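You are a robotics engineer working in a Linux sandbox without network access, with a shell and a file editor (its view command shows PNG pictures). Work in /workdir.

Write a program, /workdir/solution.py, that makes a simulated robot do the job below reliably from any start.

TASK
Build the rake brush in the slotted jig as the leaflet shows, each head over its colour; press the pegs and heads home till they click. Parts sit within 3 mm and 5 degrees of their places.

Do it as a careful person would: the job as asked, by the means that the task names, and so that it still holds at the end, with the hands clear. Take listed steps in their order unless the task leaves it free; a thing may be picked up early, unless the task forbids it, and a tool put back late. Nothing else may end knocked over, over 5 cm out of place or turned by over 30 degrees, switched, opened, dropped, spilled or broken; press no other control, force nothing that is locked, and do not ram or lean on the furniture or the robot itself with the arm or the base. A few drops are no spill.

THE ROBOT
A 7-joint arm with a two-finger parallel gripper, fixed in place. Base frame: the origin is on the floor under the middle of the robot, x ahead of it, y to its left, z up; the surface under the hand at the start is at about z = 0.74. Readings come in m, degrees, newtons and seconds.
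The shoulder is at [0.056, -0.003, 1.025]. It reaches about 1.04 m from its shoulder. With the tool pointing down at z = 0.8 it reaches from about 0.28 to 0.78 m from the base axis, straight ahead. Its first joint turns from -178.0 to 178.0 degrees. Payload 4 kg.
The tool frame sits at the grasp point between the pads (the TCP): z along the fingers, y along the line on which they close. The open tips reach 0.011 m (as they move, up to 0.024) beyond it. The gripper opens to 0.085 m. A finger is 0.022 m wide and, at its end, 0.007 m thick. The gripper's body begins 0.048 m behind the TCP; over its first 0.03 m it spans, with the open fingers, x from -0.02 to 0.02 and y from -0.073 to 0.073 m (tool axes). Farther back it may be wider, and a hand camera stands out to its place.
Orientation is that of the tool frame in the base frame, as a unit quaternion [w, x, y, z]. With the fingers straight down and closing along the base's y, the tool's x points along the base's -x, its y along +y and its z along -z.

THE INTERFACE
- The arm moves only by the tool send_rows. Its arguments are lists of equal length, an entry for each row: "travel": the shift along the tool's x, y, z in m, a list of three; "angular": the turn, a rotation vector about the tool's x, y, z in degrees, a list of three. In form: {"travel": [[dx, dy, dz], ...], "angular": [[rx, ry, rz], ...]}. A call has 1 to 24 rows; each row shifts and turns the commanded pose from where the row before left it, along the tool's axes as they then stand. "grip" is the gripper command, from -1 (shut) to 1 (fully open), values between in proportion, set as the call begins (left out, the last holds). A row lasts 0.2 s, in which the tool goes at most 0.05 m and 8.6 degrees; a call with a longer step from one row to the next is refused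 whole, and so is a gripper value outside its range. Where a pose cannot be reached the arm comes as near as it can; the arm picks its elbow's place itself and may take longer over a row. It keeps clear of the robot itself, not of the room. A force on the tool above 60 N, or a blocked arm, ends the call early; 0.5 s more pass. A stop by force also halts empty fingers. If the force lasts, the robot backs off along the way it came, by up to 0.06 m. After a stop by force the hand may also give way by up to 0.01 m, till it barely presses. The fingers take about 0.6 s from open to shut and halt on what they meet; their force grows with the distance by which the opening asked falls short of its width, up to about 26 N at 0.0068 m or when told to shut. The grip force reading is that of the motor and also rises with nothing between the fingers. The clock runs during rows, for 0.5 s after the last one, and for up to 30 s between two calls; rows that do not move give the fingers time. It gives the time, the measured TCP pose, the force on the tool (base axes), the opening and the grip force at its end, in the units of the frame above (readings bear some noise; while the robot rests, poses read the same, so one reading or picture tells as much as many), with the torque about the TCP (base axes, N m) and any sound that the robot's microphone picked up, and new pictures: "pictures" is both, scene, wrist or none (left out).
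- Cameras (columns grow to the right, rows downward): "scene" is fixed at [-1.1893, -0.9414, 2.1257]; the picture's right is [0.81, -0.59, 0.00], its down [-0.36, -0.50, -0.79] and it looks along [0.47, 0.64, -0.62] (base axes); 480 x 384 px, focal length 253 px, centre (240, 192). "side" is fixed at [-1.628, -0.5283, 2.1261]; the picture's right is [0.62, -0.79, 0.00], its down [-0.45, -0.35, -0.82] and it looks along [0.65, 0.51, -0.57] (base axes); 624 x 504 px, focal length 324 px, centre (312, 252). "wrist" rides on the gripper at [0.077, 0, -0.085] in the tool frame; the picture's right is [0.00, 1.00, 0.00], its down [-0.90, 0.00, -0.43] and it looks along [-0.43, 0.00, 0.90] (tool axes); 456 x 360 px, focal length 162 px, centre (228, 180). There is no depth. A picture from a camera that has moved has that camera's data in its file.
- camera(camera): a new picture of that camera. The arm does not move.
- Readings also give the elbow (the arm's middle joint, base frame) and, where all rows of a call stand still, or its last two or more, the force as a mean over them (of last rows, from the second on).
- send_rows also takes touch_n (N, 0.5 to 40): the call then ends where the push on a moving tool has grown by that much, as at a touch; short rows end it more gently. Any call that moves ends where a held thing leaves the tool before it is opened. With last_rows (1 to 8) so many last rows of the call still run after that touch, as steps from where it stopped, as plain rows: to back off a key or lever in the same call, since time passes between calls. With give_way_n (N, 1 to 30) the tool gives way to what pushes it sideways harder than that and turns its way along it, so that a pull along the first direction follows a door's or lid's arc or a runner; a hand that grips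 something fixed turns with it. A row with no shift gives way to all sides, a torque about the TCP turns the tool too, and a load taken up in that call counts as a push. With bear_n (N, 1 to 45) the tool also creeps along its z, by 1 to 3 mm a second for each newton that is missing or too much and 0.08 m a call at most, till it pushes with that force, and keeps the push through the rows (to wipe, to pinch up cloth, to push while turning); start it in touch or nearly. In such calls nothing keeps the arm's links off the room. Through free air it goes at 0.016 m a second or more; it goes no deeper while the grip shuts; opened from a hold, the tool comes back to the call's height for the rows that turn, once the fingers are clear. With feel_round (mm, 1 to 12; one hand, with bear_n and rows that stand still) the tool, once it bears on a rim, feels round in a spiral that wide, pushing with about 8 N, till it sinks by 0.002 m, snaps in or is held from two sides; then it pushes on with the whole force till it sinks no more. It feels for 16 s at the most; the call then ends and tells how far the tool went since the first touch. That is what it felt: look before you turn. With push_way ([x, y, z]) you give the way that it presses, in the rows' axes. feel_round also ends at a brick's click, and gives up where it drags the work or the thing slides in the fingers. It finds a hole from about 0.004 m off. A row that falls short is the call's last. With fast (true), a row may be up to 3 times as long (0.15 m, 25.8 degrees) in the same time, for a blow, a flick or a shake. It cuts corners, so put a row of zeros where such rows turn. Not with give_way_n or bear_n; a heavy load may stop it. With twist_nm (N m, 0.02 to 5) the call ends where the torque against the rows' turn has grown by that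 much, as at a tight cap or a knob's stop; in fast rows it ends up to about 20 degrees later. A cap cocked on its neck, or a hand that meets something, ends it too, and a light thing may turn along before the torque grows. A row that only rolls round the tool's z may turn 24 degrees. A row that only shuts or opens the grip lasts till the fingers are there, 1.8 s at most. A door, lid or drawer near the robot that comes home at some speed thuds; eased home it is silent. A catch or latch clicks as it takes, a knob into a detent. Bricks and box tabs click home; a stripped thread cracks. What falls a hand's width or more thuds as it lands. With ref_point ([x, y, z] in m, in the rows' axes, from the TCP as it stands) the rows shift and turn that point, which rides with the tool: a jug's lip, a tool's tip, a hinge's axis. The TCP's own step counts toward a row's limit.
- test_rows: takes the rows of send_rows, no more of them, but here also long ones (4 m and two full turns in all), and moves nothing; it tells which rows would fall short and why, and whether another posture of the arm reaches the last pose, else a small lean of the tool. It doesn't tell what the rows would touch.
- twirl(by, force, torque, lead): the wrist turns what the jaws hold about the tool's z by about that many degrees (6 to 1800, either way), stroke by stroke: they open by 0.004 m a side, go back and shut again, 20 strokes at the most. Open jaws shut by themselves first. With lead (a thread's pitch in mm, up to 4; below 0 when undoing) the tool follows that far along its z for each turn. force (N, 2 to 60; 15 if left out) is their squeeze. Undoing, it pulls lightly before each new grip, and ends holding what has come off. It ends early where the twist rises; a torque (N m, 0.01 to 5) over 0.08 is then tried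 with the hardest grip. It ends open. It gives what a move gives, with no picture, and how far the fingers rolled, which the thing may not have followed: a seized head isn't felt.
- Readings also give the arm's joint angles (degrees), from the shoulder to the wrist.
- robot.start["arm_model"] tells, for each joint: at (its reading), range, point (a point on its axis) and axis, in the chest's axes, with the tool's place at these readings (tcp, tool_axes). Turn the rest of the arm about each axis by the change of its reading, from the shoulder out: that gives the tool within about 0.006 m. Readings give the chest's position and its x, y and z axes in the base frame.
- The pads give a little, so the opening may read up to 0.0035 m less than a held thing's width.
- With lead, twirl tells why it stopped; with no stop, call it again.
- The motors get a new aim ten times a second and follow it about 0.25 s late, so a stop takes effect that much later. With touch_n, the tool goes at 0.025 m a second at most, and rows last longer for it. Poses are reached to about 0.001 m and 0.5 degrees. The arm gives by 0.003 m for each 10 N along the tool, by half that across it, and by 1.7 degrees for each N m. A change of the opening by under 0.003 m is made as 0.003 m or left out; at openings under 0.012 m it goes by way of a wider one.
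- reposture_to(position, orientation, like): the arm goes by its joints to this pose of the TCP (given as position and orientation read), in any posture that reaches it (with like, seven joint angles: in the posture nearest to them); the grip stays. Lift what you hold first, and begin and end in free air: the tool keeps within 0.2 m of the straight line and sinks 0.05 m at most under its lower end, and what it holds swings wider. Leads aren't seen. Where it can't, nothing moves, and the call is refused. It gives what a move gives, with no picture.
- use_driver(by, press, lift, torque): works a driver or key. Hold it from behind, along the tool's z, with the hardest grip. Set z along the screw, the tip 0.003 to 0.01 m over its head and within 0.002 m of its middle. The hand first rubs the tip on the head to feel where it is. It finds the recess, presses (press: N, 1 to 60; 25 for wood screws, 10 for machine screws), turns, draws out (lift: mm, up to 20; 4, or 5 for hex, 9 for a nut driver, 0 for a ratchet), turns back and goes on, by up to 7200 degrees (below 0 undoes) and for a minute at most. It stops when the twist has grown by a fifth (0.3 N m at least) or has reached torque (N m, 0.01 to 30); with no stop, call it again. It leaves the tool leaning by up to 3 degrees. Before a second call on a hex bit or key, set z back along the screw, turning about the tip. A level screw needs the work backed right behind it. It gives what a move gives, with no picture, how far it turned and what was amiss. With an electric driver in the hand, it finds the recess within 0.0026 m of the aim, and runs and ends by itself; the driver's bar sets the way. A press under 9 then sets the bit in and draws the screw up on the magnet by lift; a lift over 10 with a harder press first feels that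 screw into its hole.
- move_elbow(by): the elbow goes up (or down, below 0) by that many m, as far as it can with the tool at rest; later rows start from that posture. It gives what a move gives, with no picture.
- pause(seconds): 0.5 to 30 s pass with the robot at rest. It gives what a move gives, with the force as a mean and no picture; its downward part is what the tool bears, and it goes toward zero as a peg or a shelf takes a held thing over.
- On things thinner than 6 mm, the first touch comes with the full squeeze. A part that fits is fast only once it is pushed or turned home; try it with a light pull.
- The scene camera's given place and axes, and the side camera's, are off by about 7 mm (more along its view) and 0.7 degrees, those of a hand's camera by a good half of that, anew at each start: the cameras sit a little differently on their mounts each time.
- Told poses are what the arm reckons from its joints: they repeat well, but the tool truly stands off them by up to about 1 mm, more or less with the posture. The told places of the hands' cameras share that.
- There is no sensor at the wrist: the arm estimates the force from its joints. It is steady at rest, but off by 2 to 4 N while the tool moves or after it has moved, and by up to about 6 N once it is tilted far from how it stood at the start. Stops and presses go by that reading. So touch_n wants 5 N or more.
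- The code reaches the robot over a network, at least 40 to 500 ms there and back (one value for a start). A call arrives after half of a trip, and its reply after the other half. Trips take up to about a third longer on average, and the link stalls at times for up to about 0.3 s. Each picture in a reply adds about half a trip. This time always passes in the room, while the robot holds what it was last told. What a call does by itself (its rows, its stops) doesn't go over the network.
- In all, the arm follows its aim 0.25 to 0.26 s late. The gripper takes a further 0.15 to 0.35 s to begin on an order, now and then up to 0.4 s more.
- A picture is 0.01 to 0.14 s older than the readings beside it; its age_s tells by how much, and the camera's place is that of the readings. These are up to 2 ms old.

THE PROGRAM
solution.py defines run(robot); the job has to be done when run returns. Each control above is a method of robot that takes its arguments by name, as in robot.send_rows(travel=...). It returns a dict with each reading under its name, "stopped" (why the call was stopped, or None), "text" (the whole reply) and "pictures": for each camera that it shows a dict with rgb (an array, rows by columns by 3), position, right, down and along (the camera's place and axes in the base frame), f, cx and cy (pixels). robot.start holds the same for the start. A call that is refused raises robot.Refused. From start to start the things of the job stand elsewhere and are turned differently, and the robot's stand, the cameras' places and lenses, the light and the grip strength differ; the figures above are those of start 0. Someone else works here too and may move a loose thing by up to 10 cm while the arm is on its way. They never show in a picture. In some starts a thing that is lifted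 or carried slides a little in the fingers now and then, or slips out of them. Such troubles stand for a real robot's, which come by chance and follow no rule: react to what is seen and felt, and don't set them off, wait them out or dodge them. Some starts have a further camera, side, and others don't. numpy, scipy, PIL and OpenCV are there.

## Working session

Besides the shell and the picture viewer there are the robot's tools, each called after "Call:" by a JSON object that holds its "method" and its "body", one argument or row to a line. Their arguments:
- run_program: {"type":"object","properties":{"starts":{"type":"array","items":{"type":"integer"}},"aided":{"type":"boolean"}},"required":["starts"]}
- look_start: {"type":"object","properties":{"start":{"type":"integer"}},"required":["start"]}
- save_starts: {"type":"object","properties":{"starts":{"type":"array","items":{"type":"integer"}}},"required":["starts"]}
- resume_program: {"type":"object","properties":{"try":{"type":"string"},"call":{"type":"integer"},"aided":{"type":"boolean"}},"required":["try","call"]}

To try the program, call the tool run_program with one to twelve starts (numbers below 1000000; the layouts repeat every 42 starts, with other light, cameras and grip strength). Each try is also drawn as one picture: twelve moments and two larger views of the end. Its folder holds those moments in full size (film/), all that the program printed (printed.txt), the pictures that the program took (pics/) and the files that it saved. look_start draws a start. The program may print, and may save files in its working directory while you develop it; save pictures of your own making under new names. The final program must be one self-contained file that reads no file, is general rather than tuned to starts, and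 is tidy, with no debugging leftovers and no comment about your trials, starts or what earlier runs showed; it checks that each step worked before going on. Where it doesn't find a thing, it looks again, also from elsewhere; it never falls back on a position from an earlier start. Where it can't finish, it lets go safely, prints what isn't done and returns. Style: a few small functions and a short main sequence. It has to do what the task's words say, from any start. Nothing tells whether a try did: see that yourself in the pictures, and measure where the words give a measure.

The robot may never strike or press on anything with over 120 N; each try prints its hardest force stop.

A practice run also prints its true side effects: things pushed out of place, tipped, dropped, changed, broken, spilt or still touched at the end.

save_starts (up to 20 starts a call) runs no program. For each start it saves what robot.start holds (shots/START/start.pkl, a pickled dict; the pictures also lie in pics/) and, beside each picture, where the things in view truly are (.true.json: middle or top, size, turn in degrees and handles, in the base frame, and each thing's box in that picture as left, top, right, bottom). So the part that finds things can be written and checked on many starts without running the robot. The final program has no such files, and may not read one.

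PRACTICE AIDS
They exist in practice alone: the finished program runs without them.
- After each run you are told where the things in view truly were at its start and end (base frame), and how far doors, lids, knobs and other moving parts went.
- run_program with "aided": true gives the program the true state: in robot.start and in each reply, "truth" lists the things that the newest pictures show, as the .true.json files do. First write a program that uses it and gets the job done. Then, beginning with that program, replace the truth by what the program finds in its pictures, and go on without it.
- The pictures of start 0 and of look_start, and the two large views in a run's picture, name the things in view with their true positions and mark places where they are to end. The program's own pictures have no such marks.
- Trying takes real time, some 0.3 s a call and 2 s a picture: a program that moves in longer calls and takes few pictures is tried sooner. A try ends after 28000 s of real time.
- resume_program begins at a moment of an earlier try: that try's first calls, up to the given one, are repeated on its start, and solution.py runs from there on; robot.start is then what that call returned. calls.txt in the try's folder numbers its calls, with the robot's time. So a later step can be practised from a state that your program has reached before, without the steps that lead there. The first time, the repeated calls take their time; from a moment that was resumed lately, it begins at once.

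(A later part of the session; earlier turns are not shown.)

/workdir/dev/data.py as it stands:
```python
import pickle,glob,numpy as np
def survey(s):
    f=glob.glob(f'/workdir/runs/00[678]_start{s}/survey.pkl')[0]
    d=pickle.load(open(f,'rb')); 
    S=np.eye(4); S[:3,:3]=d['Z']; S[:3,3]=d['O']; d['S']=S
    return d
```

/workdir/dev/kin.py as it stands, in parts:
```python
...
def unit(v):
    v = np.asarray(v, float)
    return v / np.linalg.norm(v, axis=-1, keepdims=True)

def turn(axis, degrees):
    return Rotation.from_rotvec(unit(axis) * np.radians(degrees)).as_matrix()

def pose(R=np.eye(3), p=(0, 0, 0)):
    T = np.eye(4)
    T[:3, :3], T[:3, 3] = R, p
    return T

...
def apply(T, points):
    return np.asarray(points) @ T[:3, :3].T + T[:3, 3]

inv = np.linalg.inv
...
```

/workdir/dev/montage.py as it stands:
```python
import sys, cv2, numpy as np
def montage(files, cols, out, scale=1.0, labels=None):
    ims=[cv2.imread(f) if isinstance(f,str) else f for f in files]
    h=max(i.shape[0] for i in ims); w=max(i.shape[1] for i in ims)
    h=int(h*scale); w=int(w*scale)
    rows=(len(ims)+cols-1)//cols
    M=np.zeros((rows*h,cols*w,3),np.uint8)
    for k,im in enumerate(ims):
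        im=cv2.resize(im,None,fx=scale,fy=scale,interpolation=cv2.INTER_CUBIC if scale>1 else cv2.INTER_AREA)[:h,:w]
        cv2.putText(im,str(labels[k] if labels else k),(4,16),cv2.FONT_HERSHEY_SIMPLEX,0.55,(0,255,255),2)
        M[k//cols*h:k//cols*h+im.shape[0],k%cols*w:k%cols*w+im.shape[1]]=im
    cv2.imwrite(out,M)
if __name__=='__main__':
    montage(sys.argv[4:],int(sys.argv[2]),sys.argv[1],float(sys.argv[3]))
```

View /workdir/view/m.png

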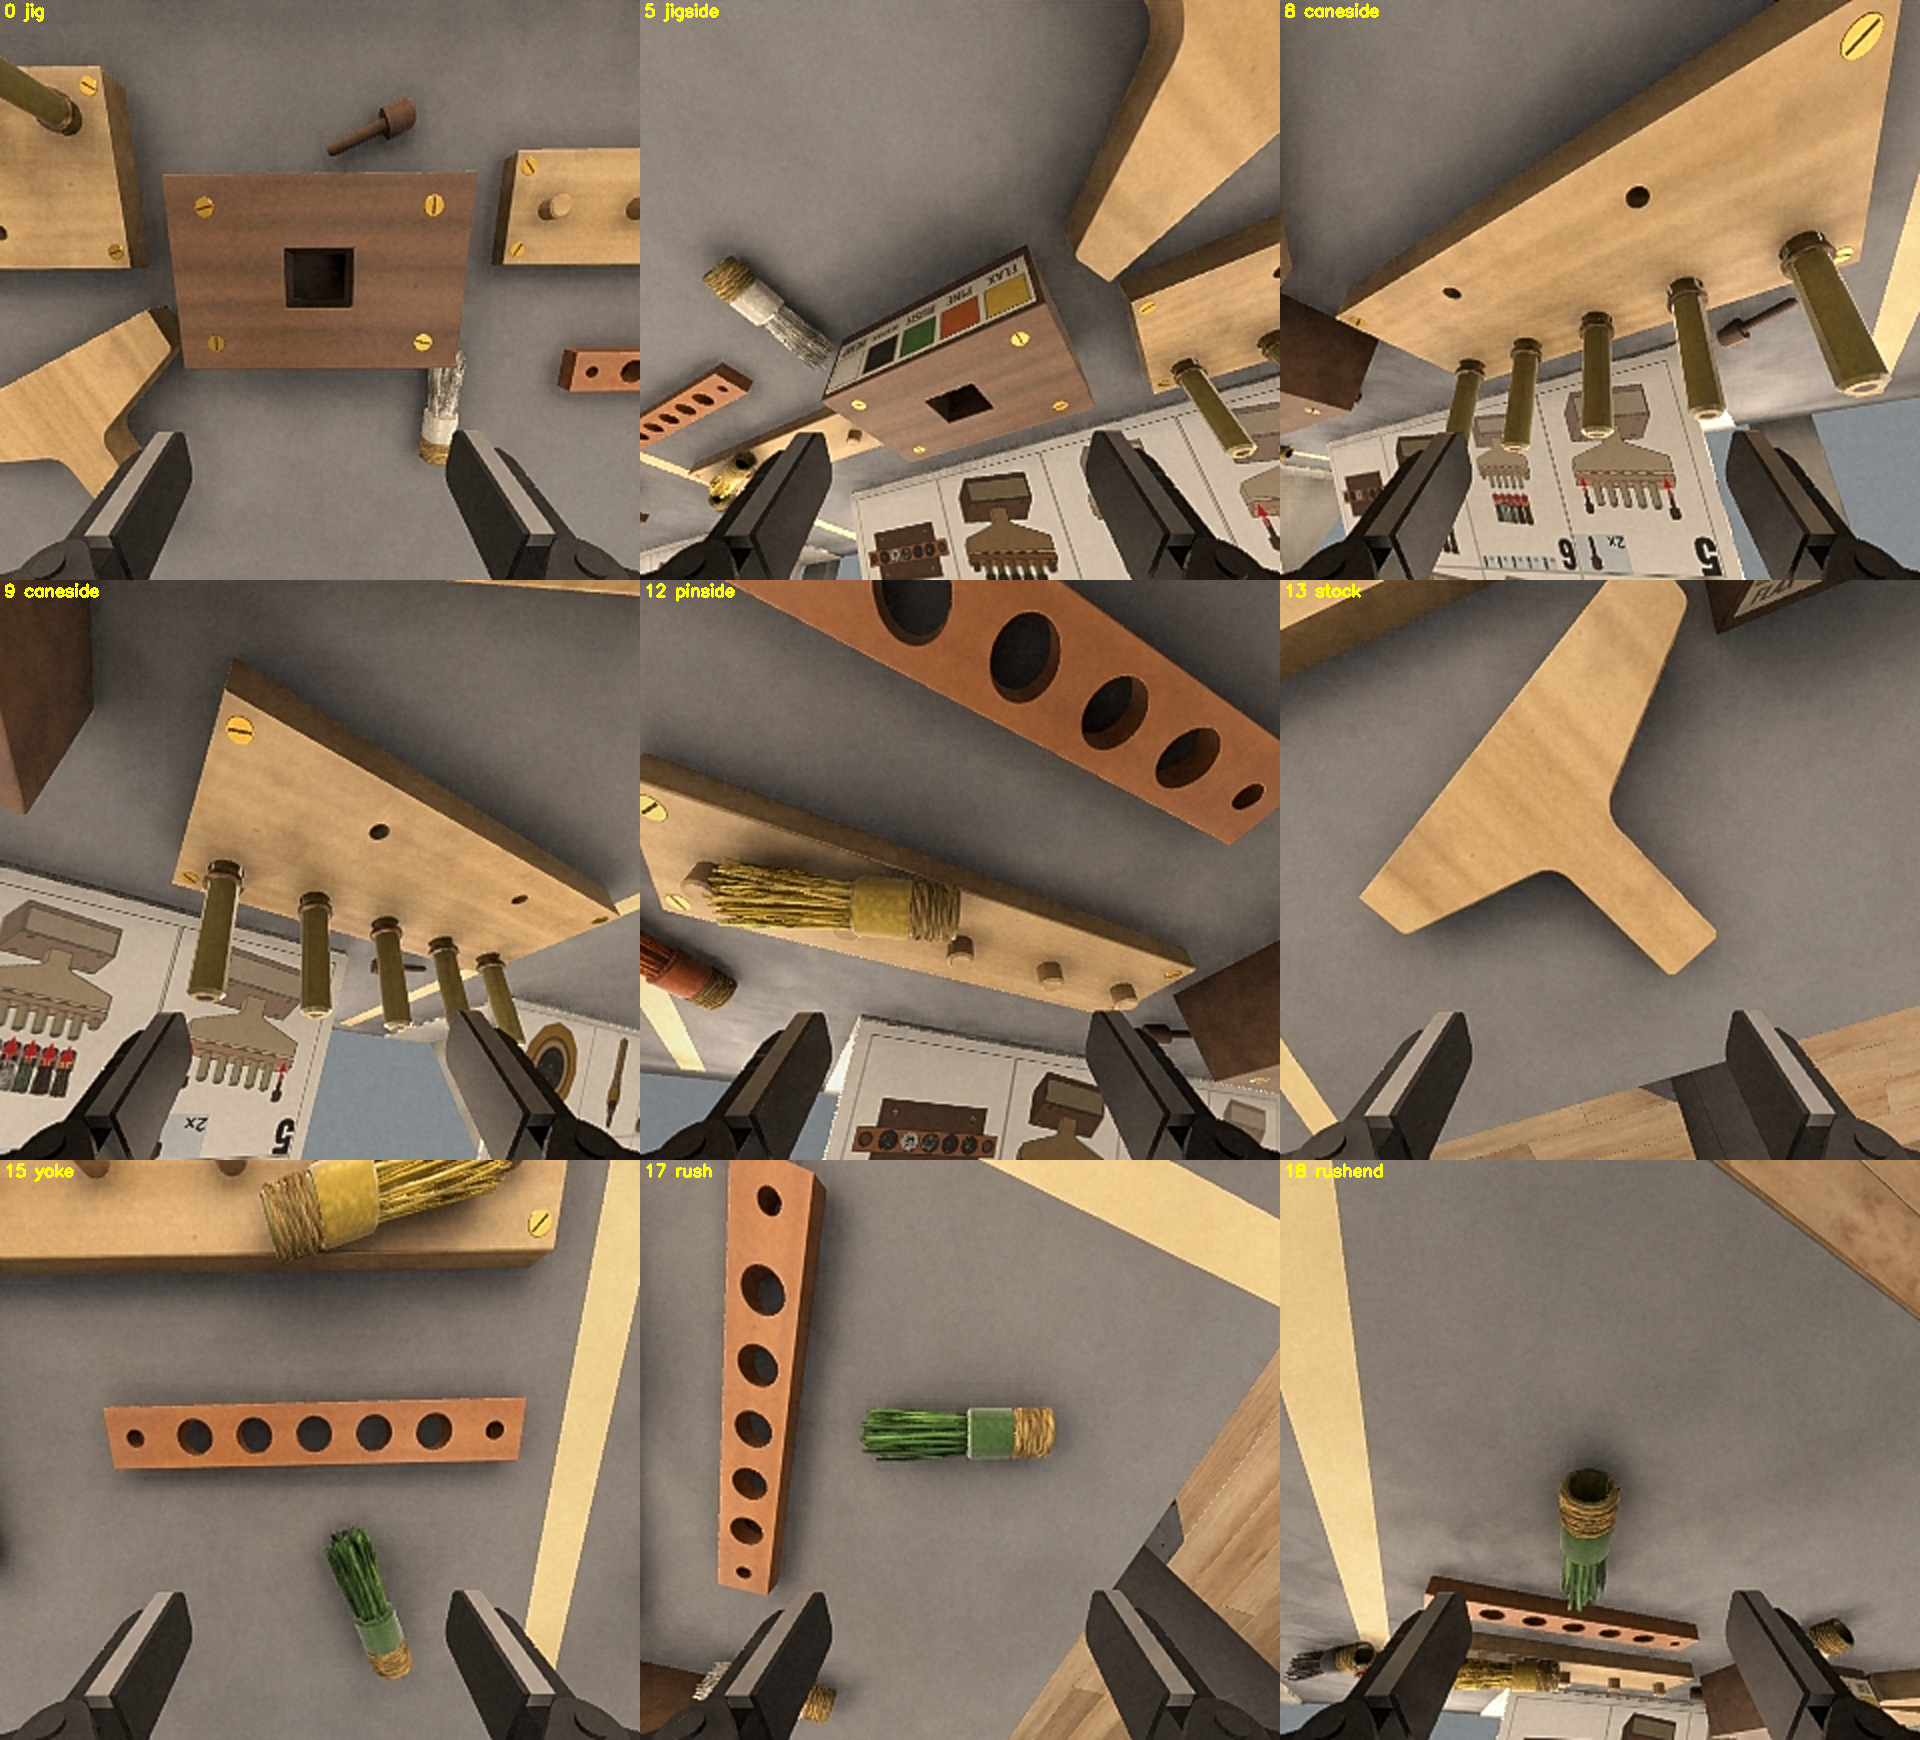

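```bash
cd /workdir; cat > dev/edge0.py <<'EOF'
import sys; sys.path.insert(0,'/workdir/dev')
from kin import *
from scipy.optimize import least_squares
def small(v): return pose(Rotation.from_rotvec(v[3:6]).as_matrix(), v[:3])
class Pic:
    def __init__(s,p):
        s.told=pose(Rotation.from_matrix(np.array([p['right'],p['down'],p['along']]).T).as_matrix(),p['position'])
        s.f=p['f']; s.c=np.array([p['cx'],p['cy']])-0.5; s.rgb=p['rgb']; s.im=cv2.GaussianBlur(p['rgb'].astype('f4'),(0,0),0.6)
    def project(s,P,eye=np.eye(4),k=(0,0,0,0)):
        q=apply(inv(s.told@eye),P); n=q[...,:2]/np.maximum(q[...,2:],1e-3)
        r2=(n**2).sum(-1,keepdims=True)
        return n*s.f*(1+k[0]+k[1]*r2)+s.c+np.array(k[2:4])
    def sample(s,uv,im=None):
        im=s.im if im is None else im
        sh=uv.shape[:-1]; u=uv.reshape(-1,uv.shape[-2],2).astype('f4')
        return cv2.remap(im,u[...,0],u[...,1],cv2.INTER_CUBIC,borderMode=cv2.BORDER_REPLICATE).reshape(*sh,-1)
def free(uv):
    u,v=uv[...,0],uv[...,1]
    return (u>4)&(u<451)&(v>4)&(v<205+70*(abs(u-228)<45))
def poly(pts,n=14,closed=True):
    pts=np.array(pts,float); A=pts if closed else pts[:-1]; B=np.roll(pts,-1,0)[:len(A)]
    t=np.linspace(0.08,0.92,n)[None,:,None]
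    P=(A[:,None]+(B-A)[:,None]*t); D=np.broadcast_to(unit(B-A)[:,None],P.shape)
    return np.stack([P.reshape(-1,3),(P+D*1e-4).reshape(-1,3)],1)
def rect(x,y,hx,hy,z,n=14): return poly([[x-hx,y-hy,z],[x+hx,y-hy,z],[x+hx,y+hy,z],[x-hx,y+hy,z]],n)
def circ(x,y,r,z,n=12):
    a=np.arange(n)*2*np.pi/n
    f=lambda a: np.stack([x+r*np.cos(a),y+r*np.sin(a),z+0*a],1)
    return np.stack([f(a),f(a+0.01)],1)
def measure(pic,uv2,reach):
    uv=uv2[:,0]; t=unit(uv2[:,1]-uv+1e-12); n=np.stack([t[:,1],-t[:,0]],1)
    o=np.arange(-reach-1,reach+1.01,0.25)
    pr=np.mean([pic.sample(uv[:,None]+o[None,:,None]*n[:,None]+k*t[:,None]) for k in (-0.7,0,0.7)],0)
    g=np.linalg.norm(pr[:,4:]-pr[:,:-4],axis=2); oo=o[2:-2]
    i=np.argmax((g*np.exp(-0.5*(oo/reach)**2))[:,1:-1],1)+1; r=np.arange(len(i))
    for _ in range(3): i=np.clip(i+np.sign((g[r,i+1]>g[r,i])*1-(g[r,i-1]>g[r,i])*1),1,g.shape[1]-2)
    a,b,c=g[r,i-1],g[r,i],g[r,i+1]
    off=oo[i]+0.25*np.clip(0.5*(a-c)/np.minimum(a-2*b+c,-1e-6),-1,1)
    return uv+off[:,None]*n,n,free(uv)&(b>10)
def fit(proj,x,pics,reaches,freeidx=None):
    x=np.array(x,float); fi=np.arange(len(x)) if freeidx is None else np.array(freeidx)
    for reach in reaches:
        M=[measure(p,proj(x,i),reach) for i,p in enumerate(pics)]
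        def res(y):
            z=x.copy(); z[fi]=y
            return np.concatenate([((proj(z,i)[:,0]-m)*n).sum(1)[ok] for i,(m,n,ok) in enumerate(M)])
        r=least_squares(res,x[fi],loss='cauchy',f_scale=max(0.25,reach/8),x_scale=0.001,diff_step=None); x[fi]=r.x
    print('n',len(r.fun),'median abs',np.median(abs(r.fun)).round(3))
    return x
def draw(pic,uv,scale=2,col=(255,0,255)):
    im=cv2.resize(pic.rgb[...,::-1],None,fx=scale,fy=scale,interpolation=cv2.INTER_CUBIC)
    for u in uv.reshape(-1,2):
        if abs(u).max()<2000: cv2.circle(im,tuple(np.round((u+0.5)*scale-0.5).astype(int)),1,col,-1)
    return im
EOF
cat > dev/geo1.py <<'EOF'
from edge0 import *
d=pickle.load(open('/workdir/runs/009_start0/close.pkl','rb')); L=d['log']; S0=pose(d['Z'],d['O'])
pics=[Pic(l['pic']) for l in L]
# screws of jig: blobs
obs=[]
for i in range(7):
    p=pics[i]; im=p.im
    m=((im[...,1]-im[...,2]>55)&(im[...,0]>130)).astype('u1'); m=cv2.morphologyEx(m,cv2.MORPH_CLOSE,np.ones((3,3)))
    n,lab,st,cen=cv2.connectedComponentsWithStats(m)
    cen=cen[(st[:,4]>8)&(st[:,4]<130)]
    for k,(sx,sy) in enumerate([(1,1),(1,-1),(-1,1),(-1,-1)]):
        uv=p.project(apply(S0,[sx*0.028-0.005,sy*0.045,0.058])); dd=np.linalg.norm(cen-uv,axis=1)
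        if dd.min()<16: obs.append((i,sx,sy,cen[dd.argmin()]))
def res(x):
    S=S0@pose(turn(Z,x[3]),[x[0],x[1],0])
    return np.concatenate([pics[i].project(apply(S,[sx*x[4],sy*x[5],x[2]]),small(x[6:12]))-uv for i,sx,sy,uv in obs])
r=least_squares(res,[0,0,0.058,0,0.028,0.045,0,0,0,0,0,0],loss='soft_l1',f_scale=0.5)
print(len(obs),np.round(r.x,4),np.abs(r.fun).mean(),np.abs(r.fun).max())
EOF
cd dev; python3 geo1.py
```

```text
28 [-1.800e-03 -1.000e-04  4.450e-02 -5.734e-01  2.600e-02  4.280e-02
  2.000e-04 -2.500e-03  1.410e-02 -2.100e-03 -9.300e-03  1.880e-02] 0.12592668516402 0.4882454985197171
```

```bash
cd /workdir/dev; cat > geo2.py <<'EOF'
from edge0 import *
from montage import montage
d=pickle.load(open('/workdir/runs/009_start0/close.pkl','rb')); L=d['log']; S0=pose(d['Z'],d['O'])
pics=[Pic(l['pic']) for l in L[:20]]
names='x y yaw jx jy jh sx sy  ax ay ahx ahy ah  bx by bhx bhy bh t1 t2 tw e0 e1 e2 e3 e4 e5 kf k1 dz'.split()
x0=[-0.002,0,0, 0.04,0.056,0.055,0.0125,0.014, 0.044,0.19,0.04,0.103,0.015, 0.03,-0.2,0.025,0.1,0.012, 0.315,-0.325,0.009, 0,-0.0025,0.003,0,0,0.008,0,0,0]
def shape(x):
    return np.vstack([rect(0,0,x[3],x[4],x[5]),rect(0,0,x[6],x[7],x[5],5),rect(*x[8:13],20),rect(*x[13:18],20)]+[poly([[-0.2,y+s*x[20],0],[0.15,y+s*x[20],0]],20,False) for y in x[18:20] for s in (-1,1)])
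def proj(x,i):
    S=S0@pose(turn(Z,np.degrees(x[2])),[x[0],x[1],x[29]])
    return pics[i].project(apply(S,shape(x)),small(x[21:27]),(x[27],x[28],0,0))
if __name__=='__main__':
    x=fit(proj,x0,pics,[10,7,5,4,3,2,2,1.5],range(27))
    print({n:round(v*1000,2) for n,v in zip(names,x.tolist())})
    x1=fit(proj,x,pics,[2,1.5],range(30))
    print({n:round(v*1000,2) for n,v in zip(names,x1.tolist())})
    np.save('geo2.npy',x)
    montage([draw(pics[i],proj(x,i)[:,0])[:560] for i in (6,7,10,5)],2,'../view/m.png')
EOF
time python3 geo2.py
```

```text
n 1827 median abs 0.171
{'x': -1.76, 'y': -0.07, 'yaw': 1.11, 'jx': 37.12, 'jy': 57.83, 'jh': 44.82, 'sx': 11.39, 'sy': 13.48, 'ax': 44.95, 'ay': 189.89, 'ahx': 40.15, 'ahy': 100.04, 'ah': 16.86, 'bx': 29.73, 'by': -189.98, 'bhx': 24.81, 'bhy': 99.63, 'bh': 10.63, 't1': 319.18, 't2': -319.24, 'tw': 8.99, 'e0': 0.03, 'e1': -1.99, 'e2': 12.92, 'e3': -0.98, 'e4': -6.87, 'e5': 10.37, 'kf': 0.0, 'k1': 0.0, 'dz': 0.0}
n 1832 median abs 0.171
{'x': -1.73, 'y': -0.1, 'yaw': 0.94, 'jx': 37.11, 'jy': 57.77, 'jh': 45.63, 'sx': 11.38, 'sy': 13.48, 'ax': 44.89, 'ay': 189.92, 'ahx': 40.1, 'ahy': 100.06, 'ah': 17.57, 'bx': 29.79, 'by': -189.98, 'bhx': 24.81, 'bhy': 99.74, 'bh': 11.26, 't1': 319.61, 't2': -319.75, 'tw': 9.03, 'e0': 0.07, 'e1': -2.2, 'e2': 12.43, 'e3': -1.53, 'e4': -7.07, 'e5': 10.13, 'kf': 5.85, 'k1': 0.75, 'dz': -1.04}
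real	0m27.260s
user	0m33.381s
sys	0m0.112s
```

View /workdir/view/m.png

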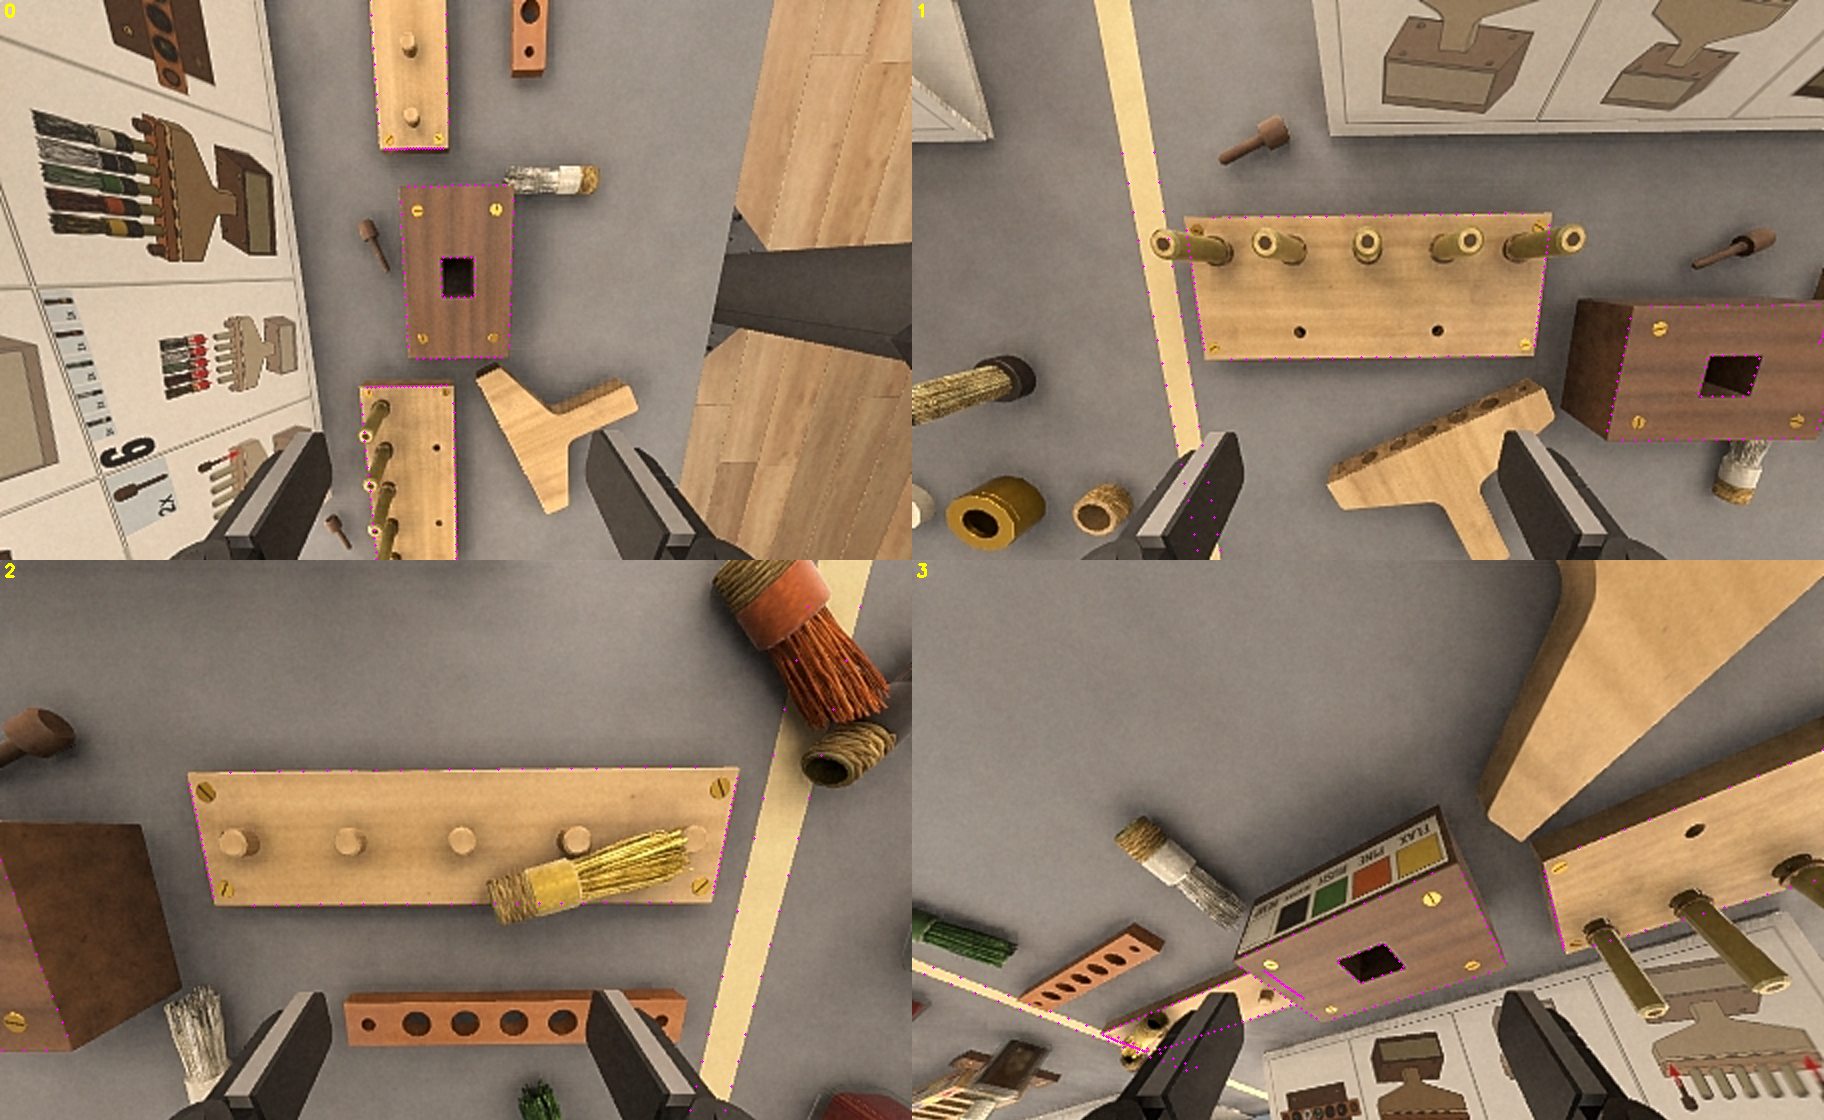

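```bash
cd /workdir
cd dev; cat > geo3.py <<'EOF'
from geo2 import *
x=np.load('geo2.npy')
x[[3,4,5,8,9,10,11,12,13,14,15,16,17,18,19,20]]=[.037,.058,.046,.045,.19,.04,.1,.018,.03,-.19,.025,.1,.012,.32,-.32,.009]
x=fit(proj,x,pics,[2,1.5],[0,1,2,21,22,23,24,25,26,27,29]); print(np.round(x[[0,1,2,21,22,23,24,25,26,27,29]]*1000,2)); np.save('geo3.npy',x)
EOF
python3 geo3.py; cat > geo4.py <<'EOF'
from geo2 import *
x=np.load('geo3.npy'); S=S0@pose(turn(Z,np.degrees(x[2])),[x[0],x[1],x[29]]); eye=small(x[21:27])
def rectify(i,origin,eu,ev,ur,vr,k=5):
    u=np.arange(ur[0],ur[1],1/k); v=np.arange(vr[0],vr[1],1/k)
    P=np.array(origin)+u[None,:,None]*1e-3*np.array(eu)+v[:,None,None]*1e-3*np.array(ev)
    uv=pics[i].project(P,eye,(x[27],0,0,0)).astype('f4')
    im=cv2.remap(pics[i].rgb[...,::-1],uv[...,0],uv[...,1],cv2.INTER_CUBIC)
    for a in range(int(np.ceil(ur[0]/10))*10,ur[1],10):
        for b in range(int(np.ceil(vr[0]/10))*10,vr[1],10):
            cv2.circle(im,(int((a-ur[0])*k),int((b-vr[0])*k)),2 if a and b else 3,(255,0,255) if a and b else (255,255,0),-1)
    return im
def dirn(a): return np.array([np.cos(np.radians(a)),np.sin(np.radians(a)),0])
if __name__=='__main__':
    ims=[rectify(13,[0.458,-0.35,0.762],dirn(-109),dirn(-199),(-90,90),(-65,65)),
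     rectify(7,np.array([0.458,-0.35,0.751])+0.056*dirn(-19),dirn(-109),-Z,(-90,90),(-25,25)),
     rectify(16,[0.252,-0.625,0.75],dirn(46),dirn(-44),(-90,90),(-20,20)),
     rectify(17,[0.186,-0.591,0.7495],dirn(155),dirn(65),(-45,45),(-20,20)),
     rectify(0,[0.467,-0.571,0.7465],dirn(68),dirn(-22),(-45,45),(-20,20)),
     rectify(8,apply(S,[0.067,0.231,0]),Z,unit(np.cross(Z,apply(S,[0.067,0.231,0])-pics[8].told[:3,3])),(0,90),(-20,20)),
     rectify(12,apply(S,[0.03,-0.19,0]),Z,unit(np.cross(Z,apply(S,[0.03,-0.19,0])-pics[12].told[:3,3])),(0,90),(-20,20)),
     rectify(5,apply(S,[-0.037,0,0]),-S[:3,1],-Z,(-90,90),(-50,0))]
    A=np.vstack(ims[:3]); B=np.vstack([np.hstack(ims[3:5]),np.hstack(ims[5:7]),ims[7],rectify(10,apply(S,[0.03,-0.19,0.022]),-S[:3,1],-S[:3,0],(-90,90),(-15,15)),rectify(14,[0.458,-0.35,0.762],dirn(-109),dirn(-199),(-90,90),(0,60))])
    cv2.imwrite('../view/m.png',np.hstack([A,B]))
EOF
python3 geo4.py
```

```text
n 1829 median abs 0.24
[-1.82 -0.17  0.47  0.16 -2.35 12.57 -1.92 -7.76 10.23  6.34 -1.73]
```

View /workdir/view/m.png

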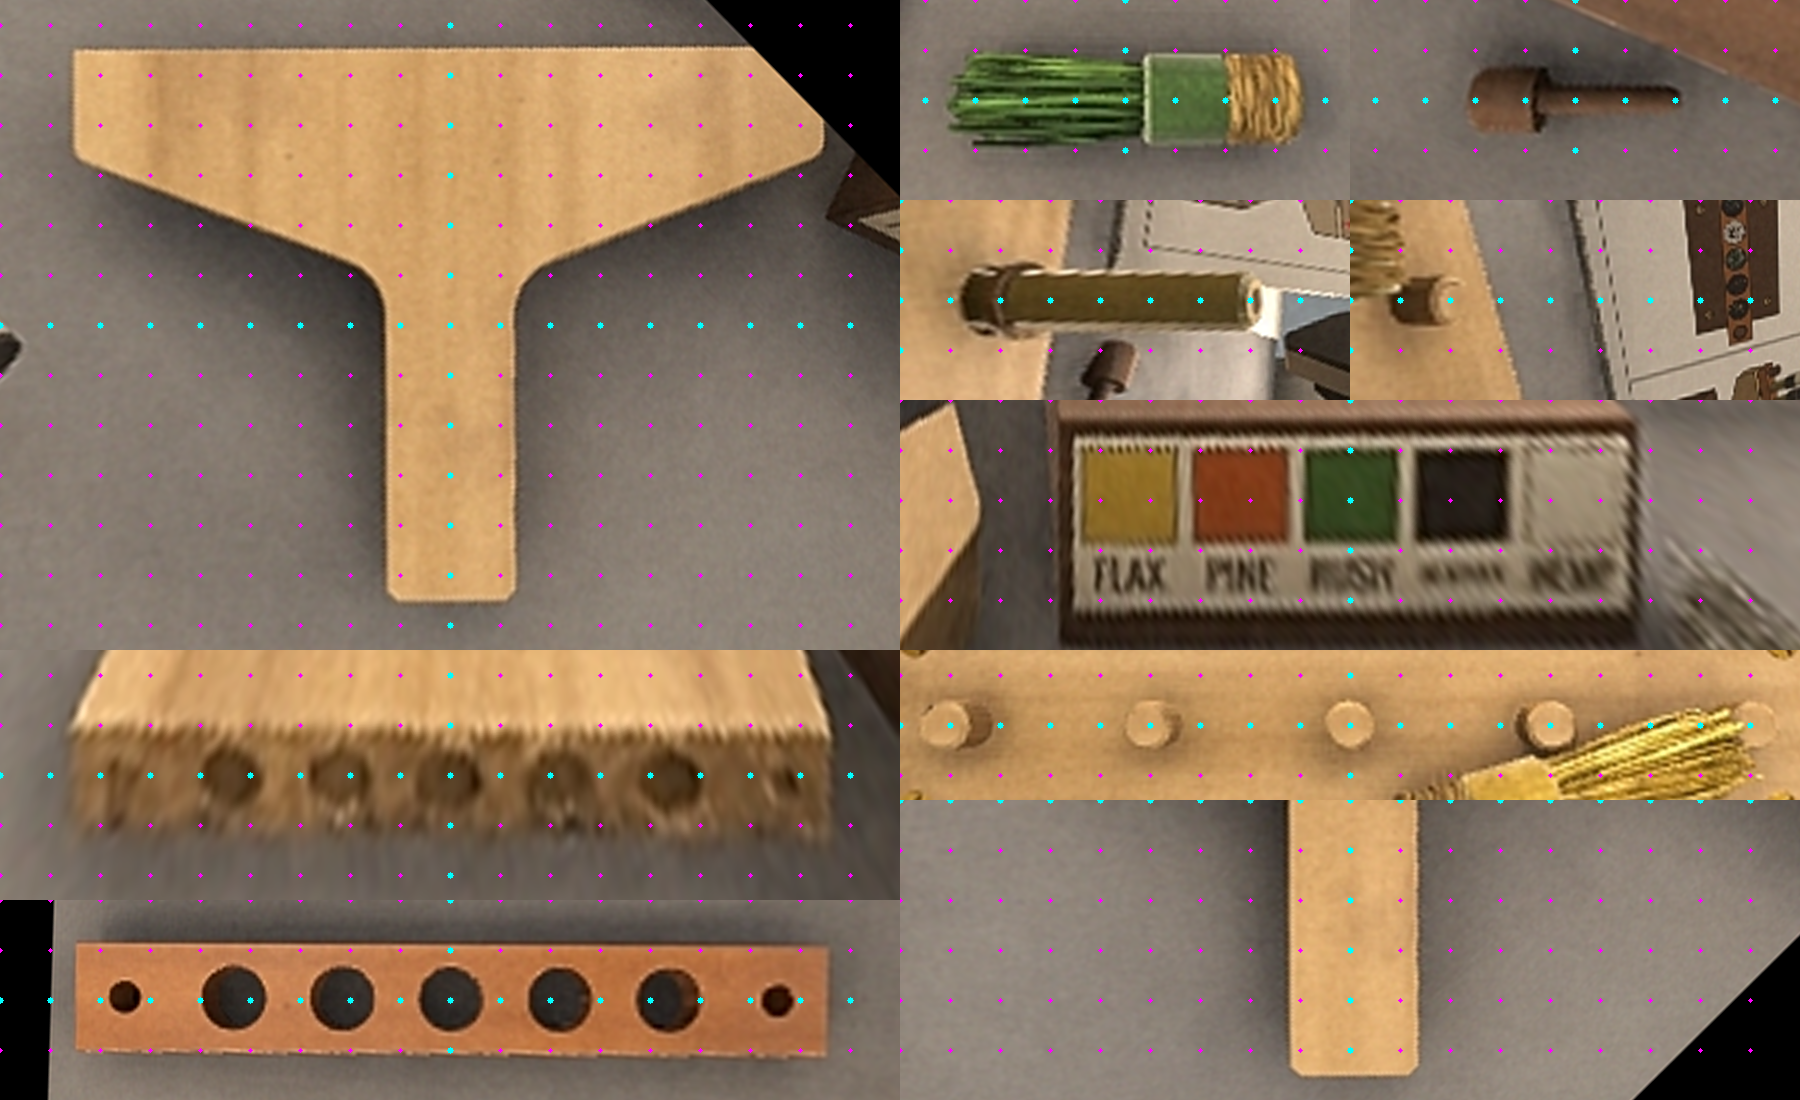

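```bash
cd /workdir
cd dev; cat > calib1.py <<'EOF'
from edge0 import *
from data import *
def station_plan(step):
    g=np.stack(np.meshgrid(np.arange(-0.42,0.4201,step),np.arange(-0.42,0.4201,step),indexing='ij'),-1)
    return g
def warmth(rgb):
    rgb=rgb.astype('f4')+5; return (rgb[...,0]-rgb[...,2])/(rgb[...,0]+rgb[...,2])
def locate(pics):
    step=0.006
    g=np.stack(np.meshgrid(np.arange(-0.3,1.3,step),np.arange(-1.2,1.2,step),[0.75],indexing='ij'),-1)[:,:,0]
    tot=np.zeros(g.shape[:2],'f4'); cnt=tot.copy()
    for p in pics:
        uv=p.project(g); ok=free(uv)
        w=p.sample(np.clip(uv,-10,1000),warmth(p.im))[...,0]
        tot+=w*ok; cnt+=ok
    seen=(cnt>0).astype('f4'); im=tot/np.maximum(cnt,1)
    t=station_plan(step); best=(-1,)
    cc=lambda a,b: cv2.matchTemplate(a,b.astype('f4'),cv2.TM_CCORR)
    for yaw in range(-90,91,3):
        x,y=np.moveaxis(t@turn(Z,yaw)[:2,:2],-1,0)
        T=((abs(x-0.045)<0.04)&(abs(y-0.19)<0.1))|((abs(x-0.03)<0.025)&(abs(y+0.19)<0.1))|(abs(abs(y)-0.32)<0.009)|(x<-0.22)
        T=T+0.5*((abs(x)<0.037)&(abs(y)<0.058))
        M=(x>-0.25)&(x<0.11)&(abs(y)<0.36); T=T*M
        n=cc(seen,M)+1; a=cc(im,M); b=cc(seen,T)
        s=(cc(im,T)-a*b/n)/np.sqrt(np.maximum(cc(im*im,M)-a*a/n,1)*np.maximum(cc(seen,T*T)-b*b/n,1))*np.sqrt(n/M.sum())
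        i,j=np.unravel_index(s.argmax(),s.shape)
        if s[i,j]>best[0]: best=(s[i,j],yaw,g[i+len(t)//2,j+len(t)//2,:2])
    return best
if __name__=='__main__':
    for s in range(20):
        d=survey(s); pics=[Pic(d['start']['pictures']['wrist'])]+[Pic(l['pic']) for l in d['log']]
        out=[]
        for sel in ([0],[0,2],[0,1,2,3]):
            b=locate([pics[i] for i in sel]); out.append((round(float(b[0]),2),b[1],np.round((b[2]-d['O'][:2])*1000).tolist()))
        print(s,out)
EOF
time python3 calib1.py
```

```text
0 [(0.59, -45, [-2.0, 6.0]), (0.58, -45, [-8.0, 0.0]), (0.63, -45, [-8.0, 0.0])]
1 [(0.55, 0, [-6.0, -2.0]), (0.68, 0, [-6.0, 4.0]), (0.69, 0, [-6.0, 4.0])]
2 [(0.61, 0, [-2.0, 0.0]), (0.66, 0, [-2.0, 0.0]), (0.63, 0, [-2.0, 0.0])]
3 [(0.58, 0, [2.0, 4.0]), (0.72, 0, [-4.0, -2.0]), (0.71, 0, [-4.0, -2.0])]
4 [(0.48, 0, [-6.0, 8.0]), (0.69, 0, [-6.0, 2.0]), (0.7, 0, [-6.0, -4.0])]
5 [(0.57, 0, [2.0, -2.0]), (0.63, 0, [-4.0, -2.0]), (0.65, 0, [-4.0, -2.0])]
6 [(0.44, 0, [-2.0, -4.0]), (0.61, 0, [-2.0, 2.0]), (0.6, 0, [-8.0, 2.0])]
7 [(0.55, 0, [-6.0, -6.0]), (0.68, 0, [-6.0, 0.0]), (0.66, 0, [-6.0, 0.0])]
8 [(0.49, 0, [-10.0, -6.0]), (0.6, 0, [-4.0, 0.0]), (0.6, 0, [-4.0, 0.0])]
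9 [(0.55, 0, [0.0, 4.0]), (0.7, 0, [-6.0, 4.0]), (0.75, 0, [-6.0, 4.0])]
10 [(0.59, 0, [-12.0, 4.0]), (0.69, 0, [-6.0, -2.0]), (0.68, 0, [-6.0, -2.0])]
11 [(0.44, 0, [-4.0, 8.0]), (0.57, 0, [-4.0, 8.0]), (0.65, 0, [-4.0, 2.0])]
12 [(0.57, 0, [-6.0, -2.0]), (0.62, 0, [-6.0, -2.0]), (0.62, 0, [-6.0, -2.0])]
13 [(0.58, 0, [6.0, 4.0]), (0.67, 0, [0.0, -2.0]), (0.69, 0, [-6.0, -2.0])]
14 [(0.49, 0, [-4.0, 4.0]), (0.61, 0, [-4.0, 4.0]), (0.66, 0, [-4.0, -2.0])]
15 [(0.57, 0, [-4.0, 0.0]), (0.64, 0, [-4.0, 0.0]), (0.64, 0, [-4.0, 0.0])]
16 [(0.49, 0, [0.0, 4.0]), (0.65, 0, [-6.0, 4.0]), (0.7, 0, [-6.0, 4.0])]
17 [(0.52, 0, [0.0, 4.0]), (0.55, 0, [0.0, -2.0]), (0.55, 0, [0.0, 4.0])]
18 [(0.54, 0, [-6.0, 2.0]), (0.66, 0, [-6.0, 2.0]), (0.69, 0, [-6.0, 2.0])]
19 [(0.63, 45, [-4.0, -7.0]), (0.67, 45, [-4.0, -1.0]), (0.67, 45, [-4.0, -1.0])]
real	1m1.380s
user	1m0.715s
sys	0m0.429s
```

```bash
cd /workdir/dev; cat > geo5.py <<'EOF'
from geo2 import *
x=np.load('geo3.npy'); eye=small(x[21:27])
allp=[Pic(l['pic']) for l in L]
rel=[inv(l['T'])@p.told for l,p in zip(L,allp)]
M=pose(Rotation.from_matrix([r[:3,:3] for r in rel]).mean().as_matrix(),np.mean([r[:3,3] for r in rel],0)); print(np.round(M,5), np.degrees(Rotation.from_matrix(M[:3,:3]).as_euler('yxz')), np.std([r[:3,3] for r in rel],0))
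def tip(w): return 0.011+np.sqrt(.0575**2-(.037-(.0854-w)/2)**2)-.044
ims=[]
for i in (17,21,20):
    w=L[i]['w']; p=allp[i]; t=tip(w); P=[]
    for s in (-1,1):
        for xx in (0.011,-0.011):
            P.append(poly([[xx,s*w/2,t-0.0375],[xx,s*w/2,t],[xx,s*(w/2+0.0075),t],[xx,s*(w/2+0.0075),t-0.0375]],8)[:,0])
        P.append(poly([[0.0135,s*(w/2+a),t+b] for a,b in ((0.0075,-0.018),(0.013,-0.022),(0.031,-0.048),(0.05,-0.07))],8,False)[:,0])
    uv=p.project(apply(p.told@inv(M),np.vstack(P)),eye,(x[27],0,0,0))
    p.rgb=(255*(p.rgb/255)**0.6).astype('u1')
    ims.append(draw(p,uv,4)[640:])
cv2.imwrite('../view/m.png',np.vstack([ims[0],np.hstack([ims[1][:,456:1368],ims[2][:,456:1368]])]))
EOF
python3 geo5.py
```

```text
[[ 1.4300e-03 -9.0299e-01 -4.2967e-01  7.6840e-02]
 [ 1.0000e+00  1.1200e-03  9.8000e-04 -5.0000e-05]
 [-4.0000e-04 -4.2967e-01  9.0299e-01 -8.4400e-02]
 [ 0.0000e+00  0.0000e+00  0.0000e+00  1.0000e+00]] [ 2.55586557e-02 -2.54463727e+01  8.99292380e+01] [0.00016738 0.00023593 0.00013884]
```

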